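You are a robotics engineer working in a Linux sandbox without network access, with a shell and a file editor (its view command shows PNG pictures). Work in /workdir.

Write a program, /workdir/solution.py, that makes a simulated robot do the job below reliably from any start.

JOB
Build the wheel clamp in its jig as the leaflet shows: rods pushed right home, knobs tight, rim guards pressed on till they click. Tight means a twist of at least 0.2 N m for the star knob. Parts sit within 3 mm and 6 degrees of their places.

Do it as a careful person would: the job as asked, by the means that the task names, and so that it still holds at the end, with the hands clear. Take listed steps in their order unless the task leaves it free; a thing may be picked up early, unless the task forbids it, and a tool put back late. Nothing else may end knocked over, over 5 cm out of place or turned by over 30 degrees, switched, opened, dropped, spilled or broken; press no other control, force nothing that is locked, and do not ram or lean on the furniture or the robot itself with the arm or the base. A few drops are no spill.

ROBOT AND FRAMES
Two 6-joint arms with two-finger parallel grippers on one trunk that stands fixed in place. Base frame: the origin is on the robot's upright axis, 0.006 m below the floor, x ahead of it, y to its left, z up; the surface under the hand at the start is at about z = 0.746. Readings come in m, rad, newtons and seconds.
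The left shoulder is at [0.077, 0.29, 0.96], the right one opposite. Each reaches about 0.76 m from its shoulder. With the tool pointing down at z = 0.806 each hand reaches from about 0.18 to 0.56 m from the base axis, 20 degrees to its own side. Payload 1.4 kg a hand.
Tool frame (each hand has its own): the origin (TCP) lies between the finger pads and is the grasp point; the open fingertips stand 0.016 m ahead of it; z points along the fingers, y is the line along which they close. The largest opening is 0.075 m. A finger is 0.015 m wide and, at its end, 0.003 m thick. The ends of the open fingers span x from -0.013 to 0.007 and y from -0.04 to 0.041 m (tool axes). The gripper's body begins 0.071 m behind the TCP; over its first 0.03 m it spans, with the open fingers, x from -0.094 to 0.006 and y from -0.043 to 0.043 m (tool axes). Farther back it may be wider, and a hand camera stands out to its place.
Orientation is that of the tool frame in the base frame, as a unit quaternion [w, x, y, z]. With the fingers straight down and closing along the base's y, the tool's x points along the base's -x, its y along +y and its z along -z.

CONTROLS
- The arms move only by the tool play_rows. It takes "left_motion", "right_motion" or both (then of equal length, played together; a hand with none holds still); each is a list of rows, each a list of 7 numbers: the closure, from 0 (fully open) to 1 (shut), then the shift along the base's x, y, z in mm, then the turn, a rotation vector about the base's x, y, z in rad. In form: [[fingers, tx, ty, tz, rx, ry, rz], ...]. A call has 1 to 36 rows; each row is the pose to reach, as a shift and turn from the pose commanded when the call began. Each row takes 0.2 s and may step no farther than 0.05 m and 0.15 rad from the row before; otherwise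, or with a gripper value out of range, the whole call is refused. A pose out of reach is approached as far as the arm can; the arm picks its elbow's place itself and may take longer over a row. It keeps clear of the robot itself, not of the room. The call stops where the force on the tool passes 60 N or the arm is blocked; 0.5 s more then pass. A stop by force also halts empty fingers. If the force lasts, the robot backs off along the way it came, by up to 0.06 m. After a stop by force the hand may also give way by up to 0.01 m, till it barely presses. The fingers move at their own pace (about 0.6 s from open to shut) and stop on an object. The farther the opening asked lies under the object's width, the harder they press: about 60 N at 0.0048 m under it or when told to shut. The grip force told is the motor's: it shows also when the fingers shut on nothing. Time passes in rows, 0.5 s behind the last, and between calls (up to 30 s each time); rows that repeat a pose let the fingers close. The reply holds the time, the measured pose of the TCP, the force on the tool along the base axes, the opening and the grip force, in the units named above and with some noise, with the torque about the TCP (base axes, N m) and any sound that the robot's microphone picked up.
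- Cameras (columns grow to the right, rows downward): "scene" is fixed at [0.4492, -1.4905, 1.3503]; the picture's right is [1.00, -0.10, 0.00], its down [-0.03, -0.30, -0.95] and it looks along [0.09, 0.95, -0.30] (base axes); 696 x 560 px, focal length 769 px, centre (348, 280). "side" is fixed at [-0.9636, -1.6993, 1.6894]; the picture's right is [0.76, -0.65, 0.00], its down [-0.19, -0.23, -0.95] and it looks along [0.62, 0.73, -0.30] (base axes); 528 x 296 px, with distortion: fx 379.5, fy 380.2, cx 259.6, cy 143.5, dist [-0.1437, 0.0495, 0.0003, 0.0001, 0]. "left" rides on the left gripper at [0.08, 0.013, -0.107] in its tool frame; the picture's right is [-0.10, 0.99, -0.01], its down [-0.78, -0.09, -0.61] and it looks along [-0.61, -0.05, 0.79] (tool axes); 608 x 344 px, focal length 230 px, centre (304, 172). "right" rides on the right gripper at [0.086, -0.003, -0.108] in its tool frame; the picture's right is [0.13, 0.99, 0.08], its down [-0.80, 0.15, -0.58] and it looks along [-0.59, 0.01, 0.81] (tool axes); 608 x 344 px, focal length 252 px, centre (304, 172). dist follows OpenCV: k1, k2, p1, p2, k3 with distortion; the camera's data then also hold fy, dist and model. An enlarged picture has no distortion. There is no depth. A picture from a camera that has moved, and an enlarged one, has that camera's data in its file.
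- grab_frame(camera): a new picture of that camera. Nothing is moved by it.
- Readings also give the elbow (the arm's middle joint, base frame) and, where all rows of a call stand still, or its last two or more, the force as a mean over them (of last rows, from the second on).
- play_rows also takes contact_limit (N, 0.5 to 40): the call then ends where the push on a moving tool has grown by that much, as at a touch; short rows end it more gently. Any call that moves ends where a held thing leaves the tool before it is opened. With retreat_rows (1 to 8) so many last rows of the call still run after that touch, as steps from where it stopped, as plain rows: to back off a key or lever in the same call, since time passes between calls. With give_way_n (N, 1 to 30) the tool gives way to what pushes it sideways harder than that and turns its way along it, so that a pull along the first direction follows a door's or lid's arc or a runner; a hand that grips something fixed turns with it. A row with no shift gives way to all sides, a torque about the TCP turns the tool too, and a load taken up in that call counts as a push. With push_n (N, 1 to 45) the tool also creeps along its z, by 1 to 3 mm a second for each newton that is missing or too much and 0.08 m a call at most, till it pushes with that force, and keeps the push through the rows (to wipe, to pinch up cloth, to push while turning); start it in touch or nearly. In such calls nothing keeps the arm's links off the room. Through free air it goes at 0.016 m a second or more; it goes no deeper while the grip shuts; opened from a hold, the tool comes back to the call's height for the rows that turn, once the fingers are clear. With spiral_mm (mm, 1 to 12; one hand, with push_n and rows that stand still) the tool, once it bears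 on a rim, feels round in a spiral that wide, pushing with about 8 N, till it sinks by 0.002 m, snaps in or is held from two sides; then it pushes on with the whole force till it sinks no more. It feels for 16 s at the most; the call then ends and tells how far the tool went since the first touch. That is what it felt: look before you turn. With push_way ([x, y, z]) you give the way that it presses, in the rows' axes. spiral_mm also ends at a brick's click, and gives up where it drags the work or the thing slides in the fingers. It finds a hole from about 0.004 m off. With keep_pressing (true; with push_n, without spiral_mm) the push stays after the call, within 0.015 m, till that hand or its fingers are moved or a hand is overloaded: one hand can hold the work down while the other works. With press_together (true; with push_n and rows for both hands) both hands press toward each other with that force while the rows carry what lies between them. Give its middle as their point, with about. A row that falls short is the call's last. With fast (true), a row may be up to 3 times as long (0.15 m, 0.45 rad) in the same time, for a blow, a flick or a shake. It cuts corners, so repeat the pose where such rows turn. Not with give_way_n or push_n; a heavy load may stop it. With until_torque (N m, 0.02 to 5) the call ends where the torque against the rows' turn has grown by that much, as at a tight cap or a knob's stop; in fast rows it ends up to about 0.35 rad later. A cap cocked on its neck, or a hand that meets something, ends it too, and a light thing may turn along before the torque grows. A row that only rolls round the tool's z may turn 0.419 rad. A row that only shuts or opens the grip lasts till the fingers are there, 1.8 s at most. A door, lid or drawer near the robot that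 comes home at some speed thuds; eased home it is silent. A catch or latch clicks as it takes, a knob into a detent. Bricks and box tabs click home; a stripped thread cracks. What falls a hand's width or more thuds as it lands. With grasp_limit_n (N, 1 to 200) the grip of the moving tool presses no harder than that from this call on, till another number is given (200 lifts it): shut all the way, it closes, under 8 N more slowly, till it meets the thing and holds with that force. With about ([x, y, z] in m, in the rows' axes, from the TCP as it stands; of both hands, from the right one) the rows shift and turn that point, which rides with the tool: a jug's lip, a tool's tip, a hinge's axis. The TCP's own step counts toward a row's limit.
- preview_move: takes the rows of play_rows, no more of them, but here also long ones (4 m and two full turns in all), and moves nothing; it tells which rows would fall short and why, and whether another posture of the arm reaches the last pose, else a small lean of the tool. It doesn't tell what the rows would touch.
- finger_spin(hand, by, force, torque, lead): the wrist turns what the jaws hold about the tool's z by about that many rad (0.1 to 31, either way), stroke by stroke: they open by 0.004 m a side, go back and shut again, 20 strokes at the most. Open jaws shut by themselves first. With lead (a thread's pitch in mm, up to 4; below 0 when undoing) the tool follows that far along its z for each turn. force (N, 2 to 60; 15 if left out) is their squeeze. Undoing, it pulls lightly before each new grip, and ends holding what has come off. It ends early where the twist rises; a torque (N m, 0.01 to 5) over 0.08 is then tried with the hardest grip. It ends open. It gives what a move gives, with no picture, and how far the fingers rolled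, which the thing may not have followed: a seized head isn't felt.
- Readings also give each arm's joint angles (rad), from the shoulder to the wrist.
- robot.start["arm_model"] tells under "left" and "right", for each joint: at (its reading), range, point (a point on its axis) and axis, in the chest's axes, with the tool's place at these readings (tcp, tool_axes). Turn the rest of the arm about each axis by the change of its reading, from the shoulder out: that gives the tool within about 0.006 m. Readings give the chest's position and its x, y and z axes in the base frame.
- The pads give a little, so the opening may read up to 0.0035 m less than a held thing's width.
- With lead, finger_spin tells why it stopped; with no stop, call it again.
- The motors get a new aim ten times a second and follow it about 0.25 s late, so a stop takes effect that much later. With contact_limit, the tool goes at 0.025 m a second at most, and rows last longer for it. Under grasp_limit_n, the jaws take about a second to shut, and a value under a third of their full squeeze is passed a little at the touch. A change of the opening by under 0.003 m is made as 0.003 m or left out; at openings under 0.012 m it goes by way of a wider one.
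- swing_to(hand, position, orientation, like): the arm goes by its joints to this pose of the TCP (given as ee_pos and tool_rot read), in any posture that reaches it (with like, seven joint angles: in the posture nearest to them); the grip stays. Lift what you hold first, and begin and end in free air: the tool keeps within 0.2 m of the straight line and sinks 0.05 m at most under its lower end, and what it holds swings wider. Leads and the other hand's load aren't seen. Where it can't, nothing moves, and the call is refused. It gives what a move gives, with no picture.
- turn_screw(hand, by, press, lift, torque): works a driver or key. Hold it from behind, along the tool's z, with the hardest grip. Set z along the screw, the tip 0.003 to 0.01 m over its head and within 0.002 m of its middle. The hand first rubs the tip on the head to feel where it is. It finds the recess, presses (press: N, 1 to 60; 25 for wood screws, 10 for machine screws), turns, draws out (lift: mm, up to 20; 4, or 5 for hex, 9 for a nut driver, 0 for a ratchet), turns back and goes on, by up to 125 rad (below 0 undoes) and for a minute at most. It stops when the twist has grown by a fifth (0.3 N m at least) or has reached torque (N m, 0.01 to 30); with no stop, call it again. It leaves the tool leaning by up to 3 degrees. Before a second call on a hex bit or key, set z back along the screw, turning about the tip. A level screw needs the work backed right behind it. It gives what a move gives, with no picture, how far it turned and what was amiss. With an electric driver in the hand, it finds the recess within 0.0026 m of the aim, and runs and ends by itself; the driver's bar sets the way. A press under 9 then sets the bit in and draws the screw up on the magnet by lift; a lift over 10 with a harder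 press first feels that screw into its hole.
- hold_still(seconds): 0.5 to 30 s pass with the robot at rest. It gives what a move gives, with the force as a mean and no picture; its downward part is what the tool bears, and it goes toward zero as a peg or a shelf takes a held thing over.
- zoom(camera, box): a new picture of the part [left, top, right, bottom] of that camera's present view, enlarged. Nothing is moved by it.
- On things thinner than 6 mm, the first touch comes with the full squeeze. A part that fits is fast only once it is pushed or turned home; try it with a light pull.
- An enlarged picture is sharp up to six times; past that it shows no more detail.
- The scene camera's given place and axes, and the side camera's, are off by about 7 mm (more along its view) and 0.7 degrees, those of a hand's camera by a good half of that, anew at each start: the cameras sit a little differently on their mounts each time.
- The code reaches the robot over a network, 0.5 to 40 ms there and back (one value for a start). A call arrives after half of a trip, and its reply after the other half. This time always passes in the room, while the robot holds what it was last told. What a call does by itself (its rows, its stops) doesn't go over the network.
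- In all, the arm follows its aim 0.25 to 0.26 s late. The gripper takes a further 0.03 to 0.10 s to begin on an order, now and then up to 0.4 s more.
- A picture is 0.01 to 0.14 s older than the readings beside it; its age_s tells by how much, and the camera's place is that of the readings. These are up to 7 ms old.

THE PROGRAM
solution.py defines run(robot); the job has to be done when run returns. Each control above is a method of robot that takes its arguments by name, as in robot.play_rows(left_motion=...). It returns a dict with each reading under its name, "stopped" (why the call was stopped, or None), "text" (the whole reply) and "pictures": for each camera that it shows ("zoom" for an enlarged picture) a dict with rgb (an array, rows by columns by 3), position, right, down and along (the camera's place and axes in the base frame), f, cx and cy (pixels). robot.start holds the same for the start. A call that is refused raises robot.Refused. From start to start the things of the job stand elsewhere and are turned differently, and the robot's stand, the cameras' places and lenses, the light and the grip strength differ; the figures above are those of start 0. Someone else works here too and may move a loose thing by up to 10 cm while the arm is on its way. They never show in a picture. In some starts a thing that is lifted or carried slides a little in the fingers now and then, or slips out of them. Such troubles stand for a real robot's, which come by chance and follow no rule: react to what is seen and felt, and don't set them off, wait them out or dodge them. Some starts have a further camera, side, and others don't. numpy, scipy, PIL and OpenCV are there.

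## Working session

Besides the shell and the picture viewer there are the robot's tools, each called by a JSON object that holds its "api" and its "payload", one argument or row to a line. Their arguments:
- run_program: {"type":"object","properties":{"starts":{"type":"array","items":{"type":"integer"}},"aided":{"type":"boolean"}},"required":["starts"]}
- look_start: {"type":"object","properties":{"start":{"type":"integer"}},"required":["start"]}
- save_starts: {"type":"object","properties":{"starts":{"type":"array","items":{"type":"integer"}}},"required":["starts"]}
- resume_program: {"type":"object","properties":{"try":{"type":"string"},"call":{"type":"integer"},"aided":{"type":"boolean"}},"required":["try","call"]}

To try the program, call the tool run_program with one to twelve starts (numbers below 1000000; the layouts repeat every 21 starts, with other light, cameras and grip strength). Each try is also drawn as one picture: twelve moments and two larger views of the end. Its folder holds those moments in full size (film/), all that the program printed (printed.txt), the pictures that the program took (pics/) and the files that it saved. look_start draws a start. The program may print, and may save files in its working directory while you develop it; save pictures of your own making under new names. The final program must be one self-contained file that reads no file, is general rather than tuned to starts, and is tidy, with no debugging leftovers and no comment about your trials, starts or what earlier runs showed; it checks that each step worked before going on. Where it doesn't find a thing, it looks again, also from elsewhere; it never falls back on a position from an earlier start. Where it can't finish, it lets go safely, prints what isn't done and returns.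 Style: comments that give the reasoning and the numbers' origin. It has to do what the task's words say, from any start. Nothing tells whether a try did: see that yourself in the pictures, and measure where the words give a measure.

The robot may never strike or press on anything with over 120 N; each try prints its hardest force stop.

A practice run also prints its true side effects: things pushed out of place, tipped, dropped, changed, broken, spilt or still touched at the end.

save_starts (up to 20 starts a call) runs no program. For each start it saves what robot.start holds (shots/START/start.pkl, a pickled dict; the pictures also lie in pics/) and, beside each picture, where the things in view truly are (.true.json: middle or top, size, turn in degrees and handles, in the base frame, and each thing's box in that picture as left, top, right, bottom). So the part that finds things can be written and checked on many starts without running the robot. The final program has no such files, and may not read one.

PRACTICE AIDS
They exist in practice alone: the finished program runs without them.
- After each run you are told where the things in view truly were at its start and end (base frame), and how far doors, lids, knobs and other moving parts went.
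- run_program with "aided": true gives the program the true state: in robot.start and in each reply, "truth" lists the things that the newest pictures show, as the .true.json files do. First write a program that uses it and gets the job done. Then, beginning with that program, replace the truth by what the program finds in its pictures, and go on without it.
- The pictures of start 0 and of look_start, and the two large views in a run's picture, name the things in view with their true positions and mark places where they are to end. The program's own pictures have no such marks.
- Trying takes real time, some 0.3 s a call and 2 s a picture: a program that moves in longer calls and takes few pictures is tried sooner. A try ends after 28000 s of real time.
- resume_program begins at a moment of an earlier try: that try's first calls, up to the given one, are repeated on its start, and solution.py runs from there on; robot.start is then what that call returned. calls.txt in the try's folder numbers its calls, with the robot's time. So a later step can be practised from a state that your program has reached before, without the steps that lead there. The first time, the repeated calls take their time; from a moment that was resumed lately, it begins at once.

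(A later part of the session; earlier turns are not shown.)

```bash
cd /workdir && cat src/80_plan.py src/85_handle.py
```

```text
# ---------------------------------------------------------------------------------------------
# Planning. A part can go from one place to another if one arm can hold it in the same grip at
# both. Where no grip serves, it is set down on the way, to be taken anew or by the other hand.
# ---------------------------------------------------------------------------------------------

HOVER = 40.0  # mm over a grip, from where the hand goes straight down
SPARE = (14.0, 7.0)  # how much wider than a part the fingers open: as a rule, and in a tight spot
ROD_HELD = 135.0  # mm of a rod that are pushed in before it is let go: it then lies in two brackets
IN_THE_WAY = 12.0  # the cost of having to move another part first; one move costs about 3
TOO_TIGHT = 1000.0
# How far a part may lean when it is let go and still fall onto the intended face: about half
# the angle at which it would tip over.
LEANS = {'rim guard': (0, -10, 10, -20, 20), 'star knob': (0, -8, 8)}


class Place:
    """A pose for a part, with the shifts from it that the part passes on its way there."""
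    fussy = 1  # how much an upright hand is worth
    twins = None  # the turns in which the part may lie there, if not just those that look alike

    def __init__(self, T, way=(HOVER * EZ, 0 * EZ), leans=(0,)):
        self.T, self.way, self.leans = T, way, leans


class Seat(Place):
    """A part's place in the clamp. It goes `depth` mm into or onto the part in the seat `host`."""
    fussy = 3

    def __init__(self, label, name, T, host, depth, way=None):
        super().__init__(T, way or ((depth + 15) * EZ, 0 * EZ))
        self.label, self.name, self.host, self.depth = label, name, host, depth
        self.thing, self.firm, self.done = None, False, False  # firm: pushed or turned to its stop


def make_seats(bench):
    """The leaflet's steps, in its order. Far holes come first: the hand leans over the near ones."""
    def on(host, x=0.0, y=0.0, z=0.0):
        return (host.T if host else bench.jig.T) @ at(*np.array([x, y, z]) * bench.scale)

    scale, along = bench.scale, bench.jig.T[:3, 1]
    end, carriage, slider = seats = [
        Seat(name, name, on(None, y=y, z=POCKET_FLOOR), None, (POCKET_TOP - POCKET_FLOOR) * scale)
        for name, y in POCKET_Y.items()]
    sides = (('far', 1), ('near', -1))
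    depth = (POCKET_Y[end.name] - POCKET_Y[slider.name] + 2 * HALF_WIDTH[end.name]) * scale
    for word, side in sides:
        T = on(end, side * BORE_X, HALF_WIDTH[end.name] - ROD_HALF, BORE_Z) @ spin(0, 90 * DEG)
        seats.append(Seat(f'{word} guide rod', 'guide rod', T, slider, depth,
                          (-(depth + 15) * along, (ROD_HELD - depth) * along)))
    for host in (carriage, slider):
        seats.append(Seat(f'star knob of the {host.name}', 'star knob', on(host, z=BRACKET_TOP), host,
                          (STUD_TOP - BRACKET_TOP) * scale))
        seats[-1].twins = turns(36)
    claws = [Seat(f'{word} claw of the {host.name}', 'clamp claw',
                  on(host, x=side * EAR_HOLE_X, z=BRACKET_TOP - CLAW_PIN), host, CLAW_PIN * scale)
             for word, side in sides for host in (end, slider)]
    return seats + claws + [Seat(f'rim guard on the {claw.label}', 'rim guard', on(claw, z=CLAW_SHOULDER),
                                 claw.host, (CLAW_LENGTH - CLAW_SHOULDER) * scale) for claw in claws]


def short_of(values, wanted, least):
    """A cost that rises from 0 at `wanted` to 1 at `least`. A little below that will do for a
    part that is in the hand already, but not for a plan."""
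    share = np.maximum((wanted - values) / (wanted - least), 0)
    return share * np.select([share > 1.3, share > 1], [np.inf, TOO_TIGHT], 1)


def reach_costs(arm, tools, place):
    """How awkward these tool poses are for an arm, all along its way to a place."""
    tilt = np.arccos(np.clip(-tools[..., 2, 2], -1, 1))
    costs = np.where(tilt < 72 * DEG, 0, np.inf)
    for shift in place.way:
        k = costs < np.inf
        costs[k] = np.maximum(costs[k], 3 * short_of(arm.joints(shifted(tools[k], shift), 1)[1], 0.3, 0.04))
    return costs + place.fussy * ((tilt / (50 * DEG)) ** 2 + (tilt / (56 * DEG)) ** 6)


def room_costs(bench, arm, thing, tools, gap):
    """How tight it is for the hand at these poses round a thing. Fingertips may come right down
    on what is fixed, and within 2.5 mm of its sides. The rest of the hand should keep well clear
    of it, and nothing may touch a loose part."""
    balls, others = hand_balls(gap, arm.mount), bench.but(thing)
    fingers = balls[:, 2] > -55
    fixed, loose = ([other for other in others if other.loose == flag] for flag in (False, True))
    body = np.minimum(bench.clearance(tools, balls[~fingers], fixed), bench.motor_clearance(arm, tools))
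    return (short_of(bench.clearance(shifted(tools, 2.5 * EZ), balls[fingers], fixed), 6, 2.5) + 2 * short_of(body, 14, 1)
            + np.minimum(2 * short_of(bench.clearance(tools, balls, loose, False), 15, 4), IN_THE_WAY))


def sight_costs(bench, arm, thing, tools):
    """A cost for those poses in which something stands between the camera and the fingertips."""
    line = np.pad(np.linspace(arm.mount[:3, 3], PAD, 16)[2:-2], ((0, 0), (0, 1)))
    return 8 * (bench.clearance(tools, line, [other for other in bench.but(thing) if not other.loose], False) < 2)


def best_tools(bench, arm, thing, place, grips):
    """For each grip, the best tool pose at a place, its cost, and how wide to open there."""
    tools, leaning = poses_at(thing.kind, place, grips.poses)
    bound = reach_costs(arm, tools, place) + leaning[:, None] + grips.costs / 2
    costs, gaps = np.full(bound.shape, np.inf), np.zeros(bound.shape)
    rank = bound.argsort(0).argsort(0)
    # Room is slow to work out, so poses are tried in order of promise till none can do better.
    for first, last in ((0, 1), (1, 4), (4, 12), (12, 40)):
        for (extra, spare), width in itertools.product(enumerate(SPARE), set(grips.widths)):
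            k = (rank >= first) & (rank < last) & (bound + extra + 0.7 < costs.min(0)) & (grips.widths == width)
            if k.any():
                there = shifted(tools[k], place.way[-1])
                new = bound[k] + extra + room_costs(bench, arm, thing, there, width + spare)
                new += sight_costs(bench, arm, thing, there)
                gaps[k] = np.where(new < costs[k], width + spare, gaps[k])
                costs[k] = np.minimum(new, costs[k])
    best = costs.argmin(0), np.arange(len(grips.poses))
    return tools[best], costs[best], gaps[best]


def poses_at(kind, place, grips):
    """Tool poses for each grip (second axis) and each way that a part may lie or lean at a place."""
    twins = kind.twins if place.twins is None else place.twins
    lying = (place.T @ twins)[:, None] + np.zeros_like(grips)
    middle, floor = apply(place.T, kind.middle), apply(place.T, kind.shape.corners)[:, 2].min()
    poses = []
    for lean in place.leans:
        T = lying.copy()
        if lean:
            axes = (lying @ grips)[..., :3, 1].reshape(-1, 3)
            R = Rotation.from_rotvec(axes * lean * DEG).as_matrix().reshape(*T.shape[:2], 3, 3)
            T[..., :3, :] = R @ shifted(T, -middle)[..., :3, :]
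            lowest = (T[..., 2, :3] @ kind.shape.corners[::3].T).min(-1) + T[..., 2, 3]
            T[..., :3, 3] += middle * [1, 1, 0] + (floor - lowest)[..., None] * EZ
        poses.append(T @ grips)
    return np.vstack(poses), np.repeat(np.abs(place.leans) / 15, len(twins))


class Grasps:
    """For each arm and each grip, the best tool pose at a place, its cost and its opening."""

    def __init__(self, bench, thing, place, grips=None):
        self.place, self.grips = place, grips or thing.kind.grips
        self.tools, self.costs, self.gaps = map(np.array, zip(*(
            best_tools(bench, arm, thing, place, self.grips) for arm in bench.arms)))


class Move:
    """One carry of a thing, as the first of those that cost `cost` in all. With no end given, it
    is laid wherever that is easiest once it is in the hand."""

    def __init__(self, bench, thing, start, end=None, cost=None):
        costs = start.costs + (end.costs if end else 0)
        a, g = np.unravel_index(costs.argmin(), costs.shape)
        self.thing, self.arm, self.place = thing, bench.arms[a], end and end.place
        self.cost, self.gap = costs.min() if cost is None else cost, start.gaps[a, g]
        self.pick, self.put = start.tools[a, g], end and end.tools[a, g]
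        self.drags = start.grips is thing.kind.drags

    def room(self, bench, other):
        """How far another thing stays from the hand and from what it carries."""
        hand = hand_balls(self.gap, self.arm.mount)
        room = bench.clearance(self.pick[None], hand, [other], False)[0]
        if self.place is None:
            return room
        laden = np.vstack([hand, self.thing.kind.balls(inv(self.pick) @ self.thing.T)])
        path = np.array([shifted(self.put, shift) for shift in np.linspace(*self.place.way, 20)])
        return min(room, bench.clearance(path, laden, [other], False).min())

    def blocker(self, bench):
        return next((other for other in bench.but(self.thing) if other.loose and self.room(bench, other) < 3.9), None)


def free_places(bench, thing, rests, waiting=None):
    """Places on the mat, well clear of everything, of the way that the rods have to go, and of
    the move that is `waiting` for this thing to make room. Those near both arms come first."""
    grid = np.stack(np.meshgrid(range(100, 900, 10), range(-800, 801, 10), [bench.table + 3], indexing='ij'), -1)
    spots, kind = grid.reshape(-1, 3), thing.kind
    room = np.min([bench.on_mat(spots) - 10] + [other.distance(spots, 150) for other in bench.but(thing)], 0)
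    if thing.name != 'guide rod' and any(seat.name == 'guide rod' and not seat.done for seat in bench.seats):
        across, along, _ = apply(inv(bench.jig.T), spots).T
        room = np.minimum(room, np.maximum(np.abs(across) - 75, along))
    far = np.sort([np.linalg.norm((spots - arm.base[:3, 3])[:, :2], axis=1) for arm in bench.arms], 0)
    places = []
    for rest in rests:
        rest = at(*-apply(rest, kind.middle)[:2]) @ rest
        for lying in spin(2, heading(bench.jig.T[:3, 0]) + np.arange(0, kind.period(rest), 45 * DEG)) @ rest:
            steps = np.unique(np.round(kind.balls(lying)[:, :2] / 10).astype(int) @ [grid.shape[1], 1])
            least = room.take(np.arange(len(spots))[:, None] + steps, mode='clip').min(1)
            merits = np.where((least > 12) & (far[0] < 620), np.minimum(least, 45) - far[1] / 15, -np.inf)
            for _ in range(12):
                if merits.max() > -np.inf:
                    spot = spots[merits.argmax()]
                    merits[np.linalg.norm(spots - spot, axis=1) < 80] = -np.inf
                    T = shifted(lying, spot - 3 * EZ)
                    if (bench.clearance(T[None], kind.balls(), bench.but(thing), False)[0] > 8
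                            and (not waiting or waiting.room(bench, Thing(kind, T)) > 15)):
                        places.append(Place(T, leans=LEANS.get(thing.name, (0,))))
    return places


def carry_costs(starts, ends):
    """The cost of one carry from each of the starts to each of the ends."""
    first, last = (np.array([grasps.costs.ravel() for grasps in some]) for some in (starts, ends))
    here, there = (np.array([grasps.place.T[:3, 3] for grasps in some]) for some in (starts, ends))
    return 3 + (first[:, None] + last).min(2) + np.linalg.norm(here[:, None] - there, axis=2) / 500


def square_moves(bench, things, seat, waiting):
    """First moves in a square grip: straight to the seat, or if that is hard by way of other places."""
    starts = {thing: Grasps(bench, thing, Place(thing.T)) for thing in things}
    goals = {thing: Grasps(bench, thing, seat) for thing in things} if seat else {}
    moves = [Move(bench, thing, starts[thing], goal, carry_costs([starts[thing]], [goal])[0, 0])
             for thing, goal in goals.items()]
    thing, kind = min(things, key=lambda thing: starts[thing].costs.min()), things[0].kind
    for rests, enough in ((kind.rests[:1], 9), (kind.rests, 25)):
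        if min((move.cost for move in moves), default=np.inf) < enough or starts[thing].costs.min() >= TOO_TIGHT:
            break
        places = free_places(bench, thing, rests, waiting)
        if not places:
            continue
        puts = [Grasps(bench, thing, place) for place in places]
        picks = [Grasps(bench, thing, Place(place.T)) for place in places] if kind.name in LEANS else puts
        onward = np.array([pick.costs.min() for pick in picks])
        if seat:
            onward, between = carry_costs(picks, [goals[thing]])[:, 0], carry_costs(picks, puts)
            for _ in range(3):
                onward = np.minimum(onward, (between + onward).min(1))
        totals = carry_costs([starts[thing]], puts)[0] + onward
        moves.append(Move(bench, thing, starts[thing], puts[totals.argmin()], totals.min()))
    return moves


def pinned(bench, thing):
    """Whether a thing lies under another, such as a bracket's ear, and cannot go straight up."""
    lifted = np.array([shifted(thing.T, height * EZ) for height in range(30, 100, 10)])
    return bench.clearance(lifted, thing.kind.balls(), [other for other in bench.things if other.seat], False).min() < 3


def hemmed_in(bench, thing):
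    """Whether a part would be hard to take when its turn comes, with the clamp built that far."""
    turn = max(k for k, seat in enumerate(bench.seats) if seat.name == thing.name)
    later = copy.copy(bench)
    later.things = ([other for other in bench.things if not other.kind.part]
                    + [Thing(bench.kinds[seat.name], seat.T, seat) for seat in bench.seats[:turn]])
    return Grasps(later, thing, Place(thing.T)).costs.min() > 4


def plan(bench, things, seat=None, waiting=None):
    """The first move of the easiest way to get one of the things to the seat, or just aside."""
    for thing in things:
        thing.T = grounded(bench, thing.kind, thing.T, thing.middle + EZ)
    kind, free = things[0].kind, [thing for thing in things if not pinned(bench, thing)]
    moves = square_moves(bench, free, seat, waiting) if free else []
    for some, grips in ((free, kind.rough), (things, kind.drags)):
        if len(grips.poses) and not any(move.cost < TOO_TIGHT for move in moves):
            moves += [Move(bench, thing, Grasps(bench, thing, Place(thing.T), grips)) for thing in some]
    if not any(move.cost < np.inf for move in moves):
        raise Lost(things[0], 'lies where no grip serves')
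    return min(moves, key=lambda move: move.cost)


# ---------------------------------------------------------------------------------------------
# Handling. Every grip and every approach is measured again by the hand's camera from close by,
# because only things seen in one picture are known against each other to tenths of a mm.
# ---------------------------------------------------------------------------------------------

def check_grip(arm):
    """The thinnest thing that is ever held is a stud of 6 mm."""
    if arm.gap < 2.5:
        thing, arm.load = arm.load, None
        raise Lost(thing, 'is not between the fingers')


def fit_hold(bench, arm, view, askew=False):
    """Measure how the load sits in the fingers. It can only slide and turn between the pads,
    unless it was taken askew."""
    check_grip(arm)
    if arm.load.name == 'guide rod':
        return
    shape, tool = arm.load.shape, arm.tool
    believed, pad = tool @ arm.hold, apply(tool, PAD)
    others = bench.hulls(arm.load, pad)
    shift, turn = ((4, 4, 4), (20, 10, 20)) if askew else ((3, 0.3, 3), (0.7, 6, 0.7))
    prior = spread(shift, np.array(turn) * DEG, tool[:3, :3], pad - believed[:3, 3])
    trials = [a * tool[:3, 1] for a in range(-24, 25, 4)] + [a * EZ for a in range(-32, 33, 4) if askew]
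    starts = [found for trial in trials for found in slide(shape, turned(believed, trial * DEG, pad), view, 10, 2, others)]
    starts = [(believed, 0), (believed, 2)] + [(T, 2) for _, T in sorted(starts, key=rating)[-3:]]
    # It seldom slides, so a fit that has it do so must be clearly the better one.
    fit = max((refine(shape, T, [view], prior, others, level, believed, far_bias=2.5) for T, level in starts),
              key=lambda fit: fit.score - 0.02 * min(np.abs(apply(fit.T - believed, shape.corners)).max(), 4))
    view.log['fits'].append((arm.load.name, fit.T))  #D
    P('  hold %.2f' % fit.score, fit.count, tw(lever(PAD - arm.hold[:3, 3]) @ twist_to(arm.hold, inv(tool) @ fit.T)), 'gap %.1f' % arm.gap)  #D
    if fit.score > FOUND:
        arm.hold = inv(tool) @ fit.T
    arm.load.T = tool @ arm.hold


def way_out(tool):
    """The way in which open fingers come off a part: up, unless one of them lies under it."""
    return -tool[:3, 2] if abs(tool[2, 1]) > 0.7 else EZ


def grasp(bench, move):
    """Close the fingers on a thing as planned. False if it lies otherwise than the plan assumed."""
    arm, thing = move.arm, move.thing
    grip, thing.origin = inv(thing.T) @ move.pick, Place(thing.T)
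    bench.park(bench.other(arm))
    arm.opening = move.gap
    hover = shifted(move.pick, HOVER * way_out(move.pick))
    bench.travel(arm, hover)
    view = arm.look(thing.corners, 17)
    found = locate(bench, thing, [view], 14)
    if found and thing.name == 'guide rod':
        # From above neither its ends nor its height show, and taken off centre it would droop.
        found = inspect_rod(bench, thing, [arm], [view])
    if not found:
        raise Lost(thing, 'is gone from its place')
    change = twist_to(move.pick, thing.T @ grip)
    if norm(change[:2]) > 7 or abs(change[2]) > 6 or norm(change[3:]) > 6 * DEG:
        return False
    if thing.name == 'guide rod':
        bench.travel(arm, hover)
    for height in (14, 0):
        arm.settle(shifted(thing.T @ grip, height * way_out(move.pick)))
        locate(bench, thing, [arm.look(thing.corners, 8)], 4)
    arm.settle(thing.T @ grip)
    if move.drags:
        return True
    arm.set_gap(0)
    arm.load, arm.hold, arm.clicked = thing, inv(grip), False
    check_grip(arm)
    return True


def lower(arm, height, lag=7.0):
    """Go down till the tool is at this height or trails its aim by `lag` mm, which takes about as
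    many newtons, but five times that close to the shoulder; friction alone accounts for up to 4 mm
    or 8 N. Returns how far it is left above."""
    while True:
        above, behind = arm.tool[2, 3] - height, arm.reading[2, 3] - arm.aim[2, 3]
        P('    lower above %.1f behind %.1f' % (above, behind), arm.force, (arm.reading - arm.aim)[:2, 3])  #D
        if above < 0.3 or max(behind, arm.force[2] - 8) > lag:
            return above
        arm.shift(-min(max(above, 1.5), lag + 1.5 - behind) * EZ, 4)


def let_go(arm, gap):
    arm.load = None
    arm.set_gap(gap)
    arm.shift(HOVER * way_out(arm.tool), 8)


def present_grip(arm):
    """The pads give, so a part is about 2 mm wider than the opening reads."""
    return Grips([(0, arm.gap + 2, [inv(arm.hold)])])


def way_to_hold(bench, arm, place):
    """The best tool pose that has the load at a place, as it is now held, and the opening there."""
    tools, costs, gaps = best_tools(bench, arm, arm.load, place, present_grip(arm))
    if costs[0] == np.inf:
        raise Trouble(f'the {arm.load.name} cannot be put down as it is held')
    return tools[0], gaps[0]


def carry(bench, arm, place, shift):
    """Take the load to a place but for `shift`, and see there whether it has slid. Returns the
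    tool's pose for the load being at the place, and how wide the fingers may open there."""
    bench.travel(arm, shifted(way_to_hold(bench, arm, place)[0], shift))
    fit_hold(bench, arm, arm.look(arm.load.corners, 12))
    tool, gap = way_to_hold(bench, arm, place)
    if norm(twist_to(arm.tool, tool)[3:]) > 6 * DEG:
        bench.travel(arm, shifted(tool, shift))
    return tool, gap


def easiest_place(bench, arm, waiting=None):
    """Where the load is best laid as it is now held, so that it is easy to take again."""
    thing = arm.load
    costs = [(best_tools(bench, arm, thing, place, present_grip(arm))[1][0] + norm((place.T - thing.T)[:3, 3]) / 200, place)
             for place in free_places(bench, thing, thing.kind.rests, waiting)]
    costs = [(cost + Grasps(bench, thing, Place(place.T)).costs.min(), place)
             for cost, place in sorted(costs, key=rating)[:12]]
    return min([(TOO_TIGHT, thing.origin)] + costs, key=rating)[1]


def put_down(bench, arm, place):
    thing = arm.load
    tool, gap = carry(bench, arm, place, 20 * EZ)
    arm.settle(shifted(tool, 7 * EZ), 1.5, 2, 3)
    lower(arm, tool[2, 3] - 3, 4.5)
    thing.T = shifted(place.T, (thing.middle - apply(place.T, thing.kind.middle)) * [1, 1, 0])
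    let_go(arm, gap)
    # Whether a rod has stayed shows only from the side, and is seen to when it is taken again.
    if thing.name != 'guide rod' and not locate(bench, thing, [arm.look(thing.corners, 20)], 18, fresh=True):
        raise Lost(thing, 'did not stay where it was put')


def drag(bench, move):
    """Slide a thing that lies between the open fingers by 40 mm, to where it is easier to take."""
    def dislike(way):
        path = np.array([shifted(arm.tool, share * way) for share in np.linspace(0, 1, 9)])
        free = bench.clearance(path, balls, bench.but(thing), False)
        return (min(Grasps(bench, thing, Place(shifted(thing.T, way))).costs.min(), 30) - free.mean()
                + 30 * pinned(bench, Thing(thing.kind, shifted(thing.T, way))) - 100 * min(arm.joints(path[-1])[1], 0.6)
                + 100 * max(min(free[0], 3) - free.min(), 0))

    arm, thing = move.arm, move.thing
    balls = np.vstack([hand_balls(move.gap, arm.mount), thing.kind.balls(inv(arm.tool) @ thing.T)])
    way = min(circle(40, 0, 16), key=dislike)
    P('DRAG', way)  #D
    if thing.name == 'guide rod':
        # The fingers go as low as they can and only cage it: shut, they would ride up on it.
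        lower(arm, bench.table + 19, 4)
        arm.set_gap(2 * ROD_RADIUS + 3)
    else:
        arm.set_gap(0, 8)
    arm.shift(way, 6)
    P('  dragged', arm.gap, arm.force); arm.look(thing.corners, 20)  #D
    # A knob leans with the fingers that hold it; the upper one, sinking, sets it on its hub again.
    arm.set_gap(move.gap)
    lower(arm, arm.tool[2, 3] - 3, 3)
    thing.T = shifted(thing.T, way)
    let_go(arm, move.gap)
    if not locate(bench, thing, [arm.look(thing.corners, 20)], 18, fresh=True):
        raise Lost(thing, 'did not follow the fingers')


def perform(bench, move, waiting=None):
    """Carry out a move. True if it leaves the part in the hand, ready for its seat."""
    arm = move.arm
    P('move', move.thing.name, move.thing.middle.round(), arm.side, '%.1f' % move.cost, '%.0f' % (angle(move.pick[:3, 2], -EZ) / DEG), *(('%.0f' % (angle(move.put[:3, 2], -EZ) / DEG), 'to', getattr(move.place, 'label', move.place.T[:3, 3].round())) if move.place else ['ROUGH']))  #D
    if not grasp(bench, move):
        return False
    if move.drags:
        return drag(bench, move)
    arm.shift(HOVER * EZ, 8)
    fit_hold(bench, arm, arm.look(move.thing.corners, 12), askew=move.place is None)
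    if not isinstance(move.place, Seat):
        put_down(bench, arm, move.place or easiest_place(bench, arm, waiting))
    return arm.load is not None


def make_room(bench, move):
    """Lay aside a part that stands in the way of a move. False if there is none."""
    blocker = move.blocker(bench)
    if blocker:
        perform(bench, plan(bench, [blocker], waiting=move), move)
    return blocker is not None


def bring(bench, seat):
    """Get a part for this seat into a hand, held so that it can be built in."""
    for _ in range(12):
        move = plan(bench, [thing for thing in bench.things if thing.loose and thing.name == seat.name], seat)
        if not make_room(bench, move) and perform(bench, move):
            return move.arm
    raise Trouble(f'no {seat.name} could be brought')


def see_host(bench, seat, view):
    """How the thing that takes this seat's part appears shifted in a view, as a transform."""
    host, spot = seat.host.thing if seat.host else bench.jig, seat.T[:3, 3]
    others = bench.hulls(host, host.middle)
    prior = spread(1.5, 0.3 * DEG, pivot=spot - host.T[:3, 3])
    starts = [host.T] + [T for _, T in slide(host.shape, host.T, view, 6, 1, others, 2)]
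    fit = max((refine(host.shape, T, [view], prior, others, believed=host.T) for T in starts), key=lambda fit: fit.score)
    view.log['fits'].append((host.name, fit.T))  #D
    P('  host %.2f' % fit.score, fit.count, tw(lever(spot - host.T[:3, 3]) @ twist_to(host.T, fit.T)))  #D
    return fit.T @ inv(host.T) if fit.score > FOUND else np.eye(4)


def offer(bench, arm, seat, home, short=0.0):
    """Steer the load by sight to 2.5 mm over the mouth of its seat, and `short` mm from there
    towards the camera. Returns the tool's pose for the load being home."""
    thing = arm.load
    for height in (6, 3, 2.5, 2.5, 2.5, 2.5, 2.5):
        view = arm.look(np.vstack([thing.corners, circle(24) + seat.T[:3, 3]]), 4)
        fit_hold(bench, arm, view)
        goal = see_host(bench, seat, view) @ home
        back = unit((view.eye - goal[:3, 3]) * [1, 1, 0])
        miss = twist_to(thing.T, shifted(goal, (seat.depth + height) * EZ + short * back))
        P('  miss across %.2f along %.2f' % (np.cross(miss[:3], back)[2], -miss[:3] @ back), tw(miss)[2:])  #D
        sideways = abs(np.cross(miss[:3], back)[2])
        if height < 3 and sideways < 0.45 and norm(miss[:2]) < 1 and abs(miss[2]) < 3 and norm(miss[3:]) < 2 * DEG:
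            break
        arm.shift(0.75 * miss, about=thing.T[:3, 3])
    return goal @ inv(arm.hold)


def insert(bench, arm, seat, enough):
    """Start a round part `enough` mm into its seat. Pictures tell left and right to 0.2 mm but
    distance only to 1 mm, so it lands short and slides on, lightly, till it drops in. Returns the
    tool's height for the part being home, and how wide the fingers may open there."""
    tool, gap = carry(bench, arm, seat, seat.way[0])
    home = tool @ arm.hold
    for short in (1.2, 2, 3, 0.5, 2, 4, -1):
        tool = offer(bench, arm, seat, home, short)
        ready, mouth = arm.aim, shifted(tool @ arm.hold, seat.depth * EZ)[:3, 3]
        onward = unit((mouth - (tool @ arm.mount)[:3, 3]) * [1, 1, 0])
        for slide_on, sink in ((0, arm.load.T[2, 3] - mouth[2] + 2), (2, 2), (0.5, 2), (0, 2), (0, 2), (0, 2)):
            arm.shift(slide_on * onward - sink * EZ, 1.5)
            off = arm.load.T[:3, 3] - mouth
            P('  @ %.2f %.2f %.2f' % (np.cross(off, onward)[2], off @ onward, off[2]), 'behind %.1f' % (arm.reading - arm.aim)[2, 3], arm.force)  #D
            if norm(off[:2]) > 4 or off[2] < 1.5 - enough:
                break
        # Once it has caught, leaning fingers jam it sideways; a push straight down frees it.
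        if off[2] < -1.5:
            for _ in range(2):
                arm.push(arm.tool, -5 * EZ)
            off = arm.load.T[:3, 3] - mouth
            P('  @ %.2f %.2f %.2f' % (np.cross(off, onward)[2], off @ onward, off[2]), 'pushed', arm.force)  #D
            if off[2] < -enough and norm(off[:2]) < 7:
                return tool[2, 3], gap
        P('MISSED')  #D
        arm.shift(twist_to(arm.aim, shifted(ready, 8 * EZ)))
    raise Trouble(f'the {seat.label} does not go on')
```

```bash
cd /workdir && cat src/90_build.py src/95_run.py; cat tools/dev.py exp/hook.py exp/full.py exp/res.py
```

```text
# ---------------------------------------------------------------------------------------------
# The steps. Each has two halves: one takes the part from the hand to its seat, and the other
# looks whether it is home and works on it till it is.
# ---------------------------------------------------------------------------------------------

HOME = 2.2  # mm that a part may seem off: the 3 allowed, less the error of a picture


def release(arm, seat, gap):
    thing, arm.load = arm.load, None
    thing.T, thing.seat, seat.thing = seat.T, seat, thing
    arm.push(arm.tool, 0 * EZ, rows=2)
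    let_go(arm, gap)


def press_home(bench, arm, seat, height):
    """Press the load down to where the tool has this height, and a guard on till it clicks. A push
    fit may take 42 N. The claws stand 20 mm outside the pockets and 70 mm over them, so the clamp's
    weight bears only 10 N there; what goes beyond that has to lean inwards by 20 in 70."""
    arm.push(shifted(arm.tool, (height - arm.tool[2, 3]) * EZ), -6 * EZ, rows=6)
    upright, inward = arm.tool, -np.sign(apply(inv(bench.jig.T), seat.T[:3, 3])[0]) * bench.jig.T[:3, 0]
    for force in range(10, 53, 6):
        if seat.name == 'rim guard' and not arm.clicked:
            arm.push(arm.tool, (force - 8) * 20 / 70 * inward - force * EZ, rows=3)
            P('   press', force, arm.force, arm.clicked)  #D
    arm.push(upright, -3 * EZ)
    seat.firm |= arm.clicked


def set_bracket(bench, arm, seat):
    tool, gap = carry(bench, arm, seat, seat.way[0])
    home = tool @ arm.hold
    for _ in range(4):
        if lower(arm, offer(bench, arm, seat, home)[2, 3] - 1) < 3.5:
            return release(arm, seat, gap)
        P('MISSED')  #D
        arm.shift(20 * EZ)
    raise Trouble(f'the {seat.label} does not go into its pocket')


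def set_upright(bench, arm, seat):
    height, gap = insert(bench, arm, seat, 6)
    press_home(bench, arm, seat, height)
    release(arm, seat, gap)


def seen_rise(bench, seat, arm, enough=HOME):
    """How many mm a part stands over its seat. The arm that has just left it looks first, if there
    is one; unless that shows less than `enough`, it is looked at from other sides too."""
    thing, sights, fits = seat.thing, [], []
    headings = range(0, 60, 12) if thing.name == 'star knob' else [0]
    prior = spread((1, 1, 5), np.array([2, 2, 2 * len(headings)]) * DEG)
    for _ in range(3):
        arm = arm or bench.face(thing, thing.marks, lambda some: 4 * some[:, 2] + likeness(some, sights))
        view, arm = arm.look(np.vstack([thing.corners, circle(24) + seat.T[:3, 3] - 25 * EZ]), 12), None
        sights.append(unit(view.eye - thing.middle))
        seen = see_host(bench, seat, view)
        fit = max((refine(thing.shape, seen @ seat.T @ at(z=rise) @ spin(2, turn * DEG), [view], prior,
                          bench.hulls(thing, thing.middle), 2)
                   for rise in np.arange(0, seat.depth, 4) for turn in headings), key=lambda fit: fit.score)
        view.log['fits'].append((thing.name, fit.T))  #D
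        P('seated %.2f' % fit.score, tw(twist_to(seen @ seat.T, fit.T)), terr(thing))  #D
        if fit.score > FOUND:
            # A lean of 4 degrees counts like standing just too high.
            rise = max((fit.T - seen @ seat.T)[2, 3], HOME - 4 + angle(fit.T[:3, 2], EZ) / DEG)
            if rise < enough:
                return rise
            fits.append((fit.score, rise, inv(seen) @ fit.T))
    if not fits:
        raise Lost(thing, 'is not in its seat')
    _, rise, thing.T = max(fits, key=rating)
    return rise


def finish_upright(bench, seat, arm):
    thing = seat.thing
    for again in (True, True, True, False):
        # Short of its click a guard stands only 2 mm high. One that is seen right down after
        # several full pushes is on, even if nothing was heard.
        enough = HOME if seat.firm or thing.name != 'rim guard' else -math.inf if again else 1
        if seen_rise(bench, seat, arm, enough) < enough:
            return
        move = Move(bench, thing, Grasps(bench, thing, Place(thing.T)))
        P('AGAIN', move.cost)  #D
        if again and move.cost < np.inf and grasp(bench, move):
            arm = move.arm
            press_home(bench, arm, seat, arm.tool[2, 3] + (seat.T - thing.T)[2, 3])
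            release(arm, seat, move.gap)
    raise Lost(thing, 'sits wrongly')


def sight_rod(bench, arm, seat, order):
    """Measure the held rod against the sliding bracket. The hand's own fingers hide the rod's tip,
    so the other hand looks, from above and from the side."""
    rod, tool = arm.load, arm.tool
    mouth = seat.depth - rod.shape.bounds[1, 2]
    marks = apply(seat.T, np.arange(mouth + 10, mouth + 130, 15)[:, None] * EZ)
    views = []
    for liked in (EZ + bench.jig.T[:3, 0], -bench.jig.T[:3, 0] - EZ / 2)[::order]:
        other = bench.face(rod, marks[:5], lambda sights: -5 * sights @ liked, [bench.other(arm)])
        views.append(other.look(np.vstack([marks, seat.host.thing.corners]), 5))
        views[-1].T = inv(see_host(bench, seat, views[-1])) @ views[-1].T
        views[-1].log['T'] = views[-1].T; views[-1].log['fits'] = [(seat.host.name, seat.host.T)]  #D
    prior = spread(4, np.array([1, 4, 1]) * DEG, tool[:3, :3], apply(tool, PAD) - rod.middle)
    fit = fit_rod(rod.shape, rod.T, views, prior, 16, bench.hulls(rod) + arm.hulls())
    for view in views: view.log['fits'].append((rod.name, fit.T))  #D
    P('  rod %.2f' % fit.score, fit.count, tw(twist_to(rod.T, fit.T)), [unit(v.eye - marks[0]) for v in views])  #D
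    if fit.score < FOUND:
        raise Trouble('the rod in the hand could not be seen')
    rod.T, arm.hold = fit.T, inv(tool) @ fit.T


def glide(arm, T, way, stride=20.0):
    """Move along `way` so as to end at T, and take out the drift across it after every stride.
    Gives up where the tool trails by 12 mm. Returns how far it is left short."""
    ahead, count = unit(way), math.ceil(norm(way) / stride)
    goals = [arm.reading_for(shifted(T, share * way)) for share in np.linspace(-1, 0, count + 1)]
    for last, goal in zip(goals, goals[1:]):
        miss = twist_to(arm.reading, last)
        trailing = miss[:3] @ ahead
        P('    glide', tw(miss), arm.force)  #D
        if trailing > 12:
            break
        miss[:3] -= trailing * ahead
        arm.shift(twist_to(last, goal) + 0.6 * miss, 6)
    return (T[:3, 3] - arm.tool[:3, 3]) @ ahead


def line_up_rod(bench, arm, seat, home):
    """Hold the rod in line with its bores. Returns the tool's pose for the rod being home."""
    for attempt in range(3):
        sight_rod(bench, arm, seat, (-1) ** attempt)
        rod, tool = arm.load, home @ inv(arm.hold)
        miss = np.cross(apply(rod.T, rod.shape.bounds * EZ) - home[:3, 3], home[:3, 2])
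        P('  miss', miss.ravel(), terr(rod))  #D
        tip = apply(inv(tool) @ seat.T, rod.shape.bounds[0] * EZ)
        arm.settle(shifted(tool, seat.way[0]), 1.0, 0.8, 8, tip, 0.6 * DEG)
        if np.abs(miss).max() < 4:
            break
    bench.park(bench.other(arm))
    return tool


def set_rod(bench, arm, seat):
    rod, ahead, (outside, inside) = arm.load, -seat.T[:3, 2], seat.way
    tool, gap = carry(bench, arm, seat, outside - 20 * ahead)
    home = tool @ arm.hold
    arm.settle(shifted(tool, outside), 2, 2, square=0.6 * DEG)
    for _ in range(4):
        tool = line_up_rod(bench, arm, seat, home)
        short = glide(arm, shifted(tool, inside), inside - outside, 10)
        P('short %.1f' % short)  #D
        # A rod that butts against the carriage stays 22 mm short.
        if short < 12:
            release(arm, seat, gap)
            rod.T = shifted(seat.T, inside - short * ahead)
            return
        glide(arm, shifted(tool, outside), outside - inside + short * ahead)
    raise Trouble(f'the {seat.label} does not go into its bores')


def shove_rod(bench, seat):
    """Push a rod home by its tail, with the fingers leaning the way that it goes."""
    rod, ahead = seat.thing, -seat.T[:3, 2]
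    way = (seat.T[:3, 3] - rod.middle) @ ahead * ahead
    tail = Grips([(8 + 8 * G[2, 2], 2 * ROD_RADIUS, [G])
                  for G in round_grips(LYING, ROD_HALF - 16, 6, range(-60, 61, 10)) if G[2, 2] < 0.01], bench.scale)
    move = Move(bench, rod, Grasps(bench, rod, Place(seat.T, (-way, 0 * EZ)), tail))
    if move.cost == np.inf:
        raise Trouble(f'the {seat.label} cannot be taken by its tail')
    arm, move.place, move.pick, move.put = move.arm, Place(seat.T, (-way, 0 * EZ)), shifted(move.pick, -way), move.pick
    P('shove', arm.side, '%.1f' % move.cost, move.put[:3, 2], move.put[:3, 0], move.blocker(bench))  #D
    if make_room(bench, move):
        return
    bench.park(bench.other(arm))
    arm.opening = move.gap
    bench.travel(arm, shifted(move.pick, 25 * EZ))
    arm.settle(move.pick, 0.8, 0.8, 4)
    arm.set_gap(0)
    short = glide(arm, move.put, way)
    # Where it stops early, its tip has met a bore's edge; stirring the tail helps it in.
    for stir in circle(3, 0, 4) @ seat.T[:3, :3].T:
        if short > 15:
            P('STIR %.1f' % short)  #D
            arm.push(shifted(move.put, -short * ahead), 8 * ahead + stir)
    end = move.put if short <= 15 else arm.tool
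    if short <= 15:
        arm.push(end, 18 * ahead, rows=8)
        seat.firm = True
    P('push', tw(twist_to(arm.tool, move.put)), arm.force)  #D
    arm.push(end, 3 * ahead)
    rod.T = shifted(seat.T, min((arm.tool - move.put)[:3, 3] @ ahead, 0) * ahead)
    let_go(arm, move.gap)


def rod_short(bench, seat):
    """By how many mm a rod's tail, seen from above, is short of home."""
    rod, ahead = seat.thing, -seat.T[:3, 2]
    marks = apply(rod.T, (rod.shape.bounds[1, 2] - np.arange(-10, 35, 10))[:, None] * EZ)
    arm = bench.face(rod, marks, lambda sights: 5 * np.abs(sights @ ahead) - 2 * sights[:, 2])
    view = arm.look(np.vstack([marks, seat.host.thing.corners]), 15)
    view.T = inv(see_host(bench, seat, view)) @ view.T
    fit = fit_rod(rod.shape, rod.T, [view], spread((0.5, 0.5, 10), 0.2 * DEG, rod.T[:3, :3]), 10, bench.hulls(rod))
    view.log['T'] = view.T; view.log['fits'] = [(seat.host.name, seat.host.T), (rod.name, fit.T)]  #D
    P('rod short %.1f seen %.1f score %.2f' % ((seat.T - rod.T)[:3, 3] @ ahead, (seat.T - fit.T)[:3, 3] @ ahead, fit.score), fit.count)  #D
    return (seat.T - fit.T)[:3, 3] @ ahead


def finish_rod(bench, seat, _):
    last = math.inf
    for _ in range(6):
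        if seat.firm:
            short = rod_short(bench, seat)
            seat.thing.T = seat.T @ at(z=short)
            # The brackets' play in their pockets makes a rod that is home seem up to 2 mm short.
            # Deep in the last bore nothing but its cap can stop it twice at the same spot.
            if short < HOME + 2 or last - 1 < short < 8:
                return
            last = short
        shove_rod(bench, seat)
    raise Trouble(f'the {seat.label} does not go home')


KNOB_GAP = 48  # the star is 37 to 40 mm across
THREAD, PITCH = 7.2, 1.2  # mm that a knob runs down once it rests on the stud, and mm a turn
TIGHT = 0.5  # N m as read: the 0.2 asked for, with room for the joints' friction


def best_stroke(bench, seat):
    """The longest clockwise stroke that a hand can make on a knob: the arm and its tool poses.
    An upright hand seldom reaches that far, so a leaning one swings round the stud."""
    knob, strokes = seat.thing, []
    grips = [G for G in knob.kind.grips.poses if G[1, 1] > 0.999 and G[0, 2] > -0.01 and G[2, 2] < 0]
    for arm, grip in itertools.product(bench.arms, grips):
        tools = seat.T @ spin(2, -np.arange(72) * 5 * DEG) @ grip
        good = np.minimum(arm.joints(tools)[1], arm.joints(shifted(tools, 8 * EZ))[1]) > 0.1
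        good[good] = room_costs(bench, arm, knob, tools[good], KNOB_GAP) < 2.5
        for first in np.flatnonzero(good & ~np.roll(good, 1)):
            count = np.roll(good, -first).argmin()
            spare = max(count - 37, 0) // 2
            strokes.append((min(count, 37) - grip[0, 2], arm, np.roll(tools, -first, 0)[spare:count - spare]))
    return max(strokes, key=rating)[1:]


def knob_torque(arm, seat):
    """How hard (N m) a knob resists being turned clockwise. Friction alone shows as 0.1."""
    return (arm.torque + np.cross(arm.tool[:3, 3] - seat.T[:3, 3], arm.force) / 1000)[2]


def tighten(bench, seat):
    """Run a knob down stroke by stroke. A grip of 15 N slips at 0.3 to 0.9 N m, so the end of the
    thread is met softly. The last twist is given with the full grip, and measured."""
    arm, tools = best_stroke(bench, seat)
    bench.park(bench.other(arm))
    arm.opening, left = KNOB_GAP, THREAD * bench.scale
    bench.travel(arm, shifted(tools[0], 25 * EZ))
    while left > -THREAD / 2:
        view = arm.look(seat.thing.corners, 25)
        stroke = shifted(see_host(bench, seat, view) @ tools, max(left, 0) * EZ)
        arm.settle(stroke[0], 2, 2, square=2 * DEG)
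        arm.set_gap(0, 15)
        if arm.gap < 25:
            raise Lost(seat.thing, 'is not on its stud')
        # Aiming 3 mm low keeps some newtons on the thread, so that it takes.
        path = arm.joints(shifted(stroke, -3 * EZ))[0]
        for k in range(0, len(path) - 1, 6):
            arm.follow(path[k:k + 7], 1.4)
            if knob_torque(arm, seat) > 0.25:
                arm.set_gap(0)
                arm.push(arm.tool, 0 * EZ, -1.1 * EZ)
                P('tight?', knob_torque(arm, seat), left, terr(seat.thing))  #D
                tight = knob_torque(arm, seat) > TIGHT
                arm.push(arm.tool, 0 * EZ, -0.2 * EZ, rows=2)
                if tight:
                    let_go(arm, KNOB_GAP)
                    return arm
                arm.set_gap(0, 15)
        left -= PITCH * (len(path) - 1) / 72
        arm.set_gap(KNOB_GAP)
        arm.follow(arm.joints(stroke)[0][::-1], 1.4)
    raise Trouble(f'the {seat.label} does not get tight')


def set_knob(bench, arm, seat):
    release(arm, seat, insert(bench, arm, seat, 4.5)[1])


def finish_knob(bench, seat, arm):
    if not seat.firm:
        arm = tighten(bench, seat)
    seat.firm = seen_rise(bench, seat, arm) < HOME
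    if not seat.firm:
        raise Trouble(f'the {seat.label} binds short of its seat')


STEPS = {'guide rod': (set_rod, finish_rod), 'star knob': (set_knob, finish_knob),
         **dict.fromkeys(('clamp claw', 'rim guard'), (set_upright, finish_upright)),
         **dict.fromkeys(POCKET_Y, (set_bracket, finish_upright))}


# ---------------------------------------------------------------------------------------------
# The job as a whole, and getting back on track after a slip or a part that someone has moved.
# ---------------------------------------------------------------------------------------------

def free_hands(bench):
    """Take off all force, lift the hands, and lay down whatever they still hold."""
    for arm in bench.arms:
        if arm.lag > 7:
            arm.push(arm.tool, 0 * EZ)
        if arm.load and arm.load.loose:
            with contextlib.suppress(Trouble):
                arm.set_gap(0)
                check_grip(arm)
                arm.shift(HOVER / 2 * EZ)
                fit_hold(bench, arm, arm.look(arm.load.corners, 20))
                put_down(bench, arm, easiest_place(bench, arm))
        if arm.load:
            # As a last resort it is let down onto whatever lies under it.
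            arm.load.lost |= arm.load.loose
            with contextlib.suppress(Trouble):
                lower(arm, bench.table, 5)
            let_go(arm, arm.gap + SPARE[0])
        elif arm.tool[2, 3] < bench.table + 130:
            let_go(arm, arm.opening or arm.gap + SPARE[0])


def find_lost(bench):
    for thing in [thing for thing in bench.things if thing.lost]:
        bench.things.remove(thing)
        if thing.seat:
            thing.seat.thing, thing.seat.firm = None, False
        seek(bench, thing.kind, thing.middle)
    restock(bench)


def fetch_early(bench, tried):
    """For far parts the hand has to come in low, which it can only do while the jig is empty."""
    find_lost(bench)
    for thing in [thing for thing in bench.things if thing.name in ('star knob', 'clamp claw', 'rim guard')] * 6:
        if sum(norm(thing.middle - spot) < 20 for spot in tried) < 3 and hemmed_in(bench, thing):
            tried.append(thing.middle)
            move = plan(bench, [thing])
            if not make_room(bench, move):
                perform(bench, move)


def build_in(bench, seat):
    place, finish = STEPS[seat.name]
    arm = None
    find_lost(bench)
    if seat.thing is None:
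        arm = bring(bench, seat)
        place(bench, arm, seat)
    finish(bench, seat, arm)
    seat.done = True
    ckpt(bench, seat.label)  #D


def persist(tries, step, bench, *arguments):
    """Do a step; if anything at all goes wrong in it, free the hands and begin it again."""
    for attempt in range(tries):
        try:
            if attempt:
                free_hands(bench)
            return step(bench, *arguments)
        except Exception as trouble:
            P('TROUBLE', trouble if isinstance(trouble, Trouble) else traceback.format_exc()); ckpt(bench, 'trouble')  #D
            if attempt == tries - 1:
                raise
            print(f'Trying again: {trouble}')


def run(robot):
    bench = Bench(robot)
    try:
        persist(3, calibrate, bench)
        persist(3, take_stock, bench)
        bench.seats = make_seats(bench)
        ckpt(bench, 'stock')  #D
        with contextlib.suppress(Trouble):
            persist(8, fetch_early, bench, [])
        ckpt(bench, 'early')  #D
        for seat in bench.seats:
            persist(6, build_in, bench, seat)
        print('The clamp is built.')
    except Exception as trouble:
        left = [seat.label for seat in bench.seats if not seat.done] or ['the whole clamp']
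        print(f'Stopped: {trouble}. Not done: {", ".join(left)}.')
            free_hands(bench)
    for arm in bench.arms:
        with contextlib.suppress(Trouble, robot.Refused):
            bench.park(arm)
import sys,glob,pickle,time; sys.path.insert(0,'/workdir/tools')
for _f in sorted(glob.glob('/workdir/src/*.py')): exec(compile(open(_f).read(),_f,'exec'))
from vw import mont
np.set_printoptions(suppress=True,precision=2,linewidth=170)
def overlay(view,items,others=(),k=1,im=None):
    im=cv2.resize(view.rgb,None,fx=k,fy=k,interpolation=cv2.INTER_CUBIC) if im is None else im
    for j,(sh,T) in enumerate(items):
        _,px,_,_=edge_samples(sh,T,view,others,most=900,spacing=4/k)
        for x,y in np.round((px+.5)*k-.5).astype(int): im[y,x]=[(255,0,255),(255,255,0),(0,255,255)][j%3]
    return im
def rundir(run,start): return glob.glob(f'/workdir/runs/*{run if run!="S" else 14+int(start)//10}_start{start}')[0]
def load_views(d,tag=None,ns=None):
    out=[]
    files=sorted((f for f in glob.glob(d+'/pics/*.png') if '/000_' not in f),key=lambda f:int(f.split('/')[-1].split('_')[0])); log=pickle.load(open(d+'/log.pkl','rb'))
    for L,fn in zip(log,files[-len(log):]):
        if (tag is None or L.get('tag')==tag) and (ns is None or L['n'] in ns):
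            rgb=cv2.imread(fn)[...,::-1].copy()
            v=View(rgb,L['f'],*L['c'],L['T'],[h.moved(inv(L['mount']),1.2) for h in finger_hulls(L['gap'])]); v.log=L; v.n=L['n']; v.arm=L['side']; out.append(v)
    return out
class ROB: start=pickle.load(open('/workdir/shots/0/start.pkl','rb'))
def load_bench(d):
    c=pickle.load(open(d+'/cal.pkl','rb')); b=Bench(ROB)
    for a,e,t in zip(b.arms,c['errors'],c['told']): a.errors=e; a.told_mount=t
    j=c['jig']; b.table,b.scale=j[2],j[4]; b.kinds=make_kinds(b.scale); b.jig=Thing(b.kinds['jig'],at(*j[:3])@spin(2,j[3]))
    b.things=[b.jig,Thing(b.kinds['leaflet'],b.jig.T@at(x=170)),Thing(b.kinds['stand'],np.eye(4))]; b.cal=c
    return b
def tw(t): return np.r_[t[:3],t[3:]/DEG]
def log_truth(d):
    T={}
    for L in pickle.load(open(d+'/log.pkl','rb')):
        for t in L.get('truth') or []: T[(t['name'],round(t['centre'][0]*100),round(t['centre'][1]*100))]=t
    return list(T.values())
def bench_of(c):
    b=Bench(ROB); b.table,b.scale,b.border,b.unseen=c['table'],c['scale'],c['border'],c['unseen']; b.kinds=make_kinds(b.scale)
    b.things=[Thing(b.kinds[n],T) for n,T,_ in c['things']]; b.jig=b.things[0]; b.seats=make_seats(b)
    for t,(_,_,k) in zip(b.things,c['things']):
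        if k is not None: t.seat=b.seats[k]; t.seat.thing=t; t.seat.done=k in c.get('done',[k])
    for a,d in zip(b.arms,c['arms']):
        a.__dict__.update(d); a.reading=a.aim
        if a.load is not None: a.load=b.things[a.load]
    return b
def state(s): return bench_of(pickle.load(open(f'/workdir/exp/state/{s}.pkl','rb')))
def P(*a): print(*a)
def ck(run,start,n=None):
    C=pickle.load(open(rundir(run,start)+'/ckpt.pkl','rb')); return bench_of(C[n or max(C)])
def show(run,start,ns,cols=2,sc=1):
    d=rundir(run,start); C=pickle.load(open(d+'/ckpt.pkl','rb')); kinds=make_kinds(C[max(C)]['scale']) if C else state(int(start)%21).kinds
    V=load_views(d,ns=ns); import os
    if os.path.exists('/workdir/v/a.png'): os.remove('/workdir/v/a.png')
    mont([overlay(v,[(kinds[n].shape,T) for n,T in v.log['fits']]) for v in V],cols,labels=[v.n for v in V],sc=sc)
# ---- dev hooks ----
import pickle, time, traceback, base64, zlib
np.set_printoptions(suppress=True,precision=2,linewidth=200)
LOG=[]; PLAY=[]; CKPT={}
class Rec:
    def __init__(s,robot): s.r=robot; s.start=robot.start; s.Refused=robot.Refused; s.n=0; s.clock=0; s.last=robot.start; s.truth=robot.start.get('truth')
    def __getattr__(s,k):
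        def f(**kw):
            r=getattr(s.r,k)(**kw); s.n+=1; s.clock=r.get('clock',s.clock); s.last=r
            if r.get('truth') and r.get('pictures'): s.truth=r['truth']
            extra=[l for l in r['text'].split('\n') if l and not l.startswith(('left_','right_','left joints','right joints','clock','chest','stops so far','head pan'))]
            if extra and not r.get('pictures'): print('   #%d'%s.n,k,extra)
            return r
        return f
def P(*a): print('[%d %.0fs]'%(ROBOT.n,ROBOT.clock),*a)
def tw(t): return np.r_[t[:3],t[3:]/DEG]
_look=Arm.look
def look(self,*a,**k):
    v=_look(self,*a,**k); v.n=ROBOT.n
    LOG.append(dict(n=v.n,side=self.side,f=v.f,c=v.centre+.5,T=v.T,reading=v.reading,gap=self.gap,mount=self.mount,truth=ROBOT.last.get('truth'),fits=[])); v.log=LOG[-1]
    return v
Arm.look=look
def dev_run(body):
    def run(robot):
        global ROBOT
        ROBOT=Rec(robot); t=time.process_time()
        try: body(ROBOT)
        except Exception: print(traceback.format_exc())
        P('end; cpu %.0f'%(time.process_time()-t))
        pickle.dump(LOG,open('log.pkl','wb')); pickle.dump(PLAY,open('play.pkl','wb')); pickle.dump(CKPT,open('ckpt.pkl','wb')); print('\n'*3000)
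    return run
_play=Arm.play
def play(self,aims,**k):
    try: _play(self,aims,**k)
    finally: PLAY.append(dict(n=ROBOT.n,side=self.side,aim=self.aim,reading=self.reading,force=self.force,torque=self.torque,gap=self.gap))
Arm.play=play
def state_of(b):
    return dict(firm=[s.firm for s in b.seats],lost=[t.lost for t in b.things],done=[k for k,s in enumerate(b.seats) if s.done],table=b.table,scale=b.scale,border=b.border,unseen=b.unseen,things=[(t.name,t.T,t.seat and b.seats.index(t.seat)) for t in b.things],
        arms=[dict(errors=a.errors,told_mount=a.told_mount,aim=a.aim,opening=a.opening,hold=a.hold,load=a.load and b.things.index(a.load)) for a in b.arms],
        wide=[dict(f=a.wide['f'],cx=a.wide['cx'],cy=a.wide['cy'],shape=np.shape(a.wide['rgb'])) for a in b.arms])
def ckpt(b,tag): CKPT[ROBOT.n]=pickle.loads(pickle.dumps(state_of(b))); P('CKPT',tag)
def restore(robot):
    states=pickle.loads(zlib.decompress(base64.b64decode(BLOB)))
    c=min(states,key=lambda c:norm(np.subtract(c.get('key',0),robot.start['left_ee_pos']+robot.start['right_ee_pos'])))
    if 'key' not in c: robot.start['pictures']={s:dict(w,rgb=np.zeros(w['shape'],np.uint8),right=EX,down=EY,along=EZ,position=EX) for s,w in zip(('right','left'),c['wide'])}
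    b=Bench(robot); b.table,b.scale,b.border,b.unseen=c['table'],c['scale'],c['border'],c['unseen']; b.kinds=make_kinds(b.scale)
    b.things=[Thing(b.kinds[n],T) for n,T,_ in c['things']]; b.jig=b.things[0]; b.seats=make_seats(b)
    for t,(_,_,k) in zip(b.things,c['things']):
        if k is not None: t.seat=b.seats[k]; t.seat.thing=t; t.seat.done=k in c.get('done',[k])
    for s,f in zip(b.seats,c.get('firm',[])): s.firm=f
    for t,f in zip(b.things,c.get('lost',[])): t.lost=f
    for a,d in zip(b.arms,c['arms']):
        a.__dict__.update(d)
        if a.load is not None: a.load=b.things[a.load]
    return b
def true_of(th,truth=None):
    c=[t for t in truth or ROBOT.truth or [] if t['name']==th.name]
    return min(c,key=lambda t:norm(th.middle-1000*np.array(t['centre']))) if c else None
def terr(th):
    t=true_of(th); return (th.middle-1000*np.array(t['centre'])).round(1) if t else None
run=dev_run(run)
@dev_run
def run(robot):
    b=restore(robot); b.unseen=0
    try: free_hands(b)
    except Trouble as e: P('TROUBLE',e)
    for seat in [s for s in b.seats if not s.done][:COUNT]: persist(3,build_in,b,seat)
COUNT=1
```

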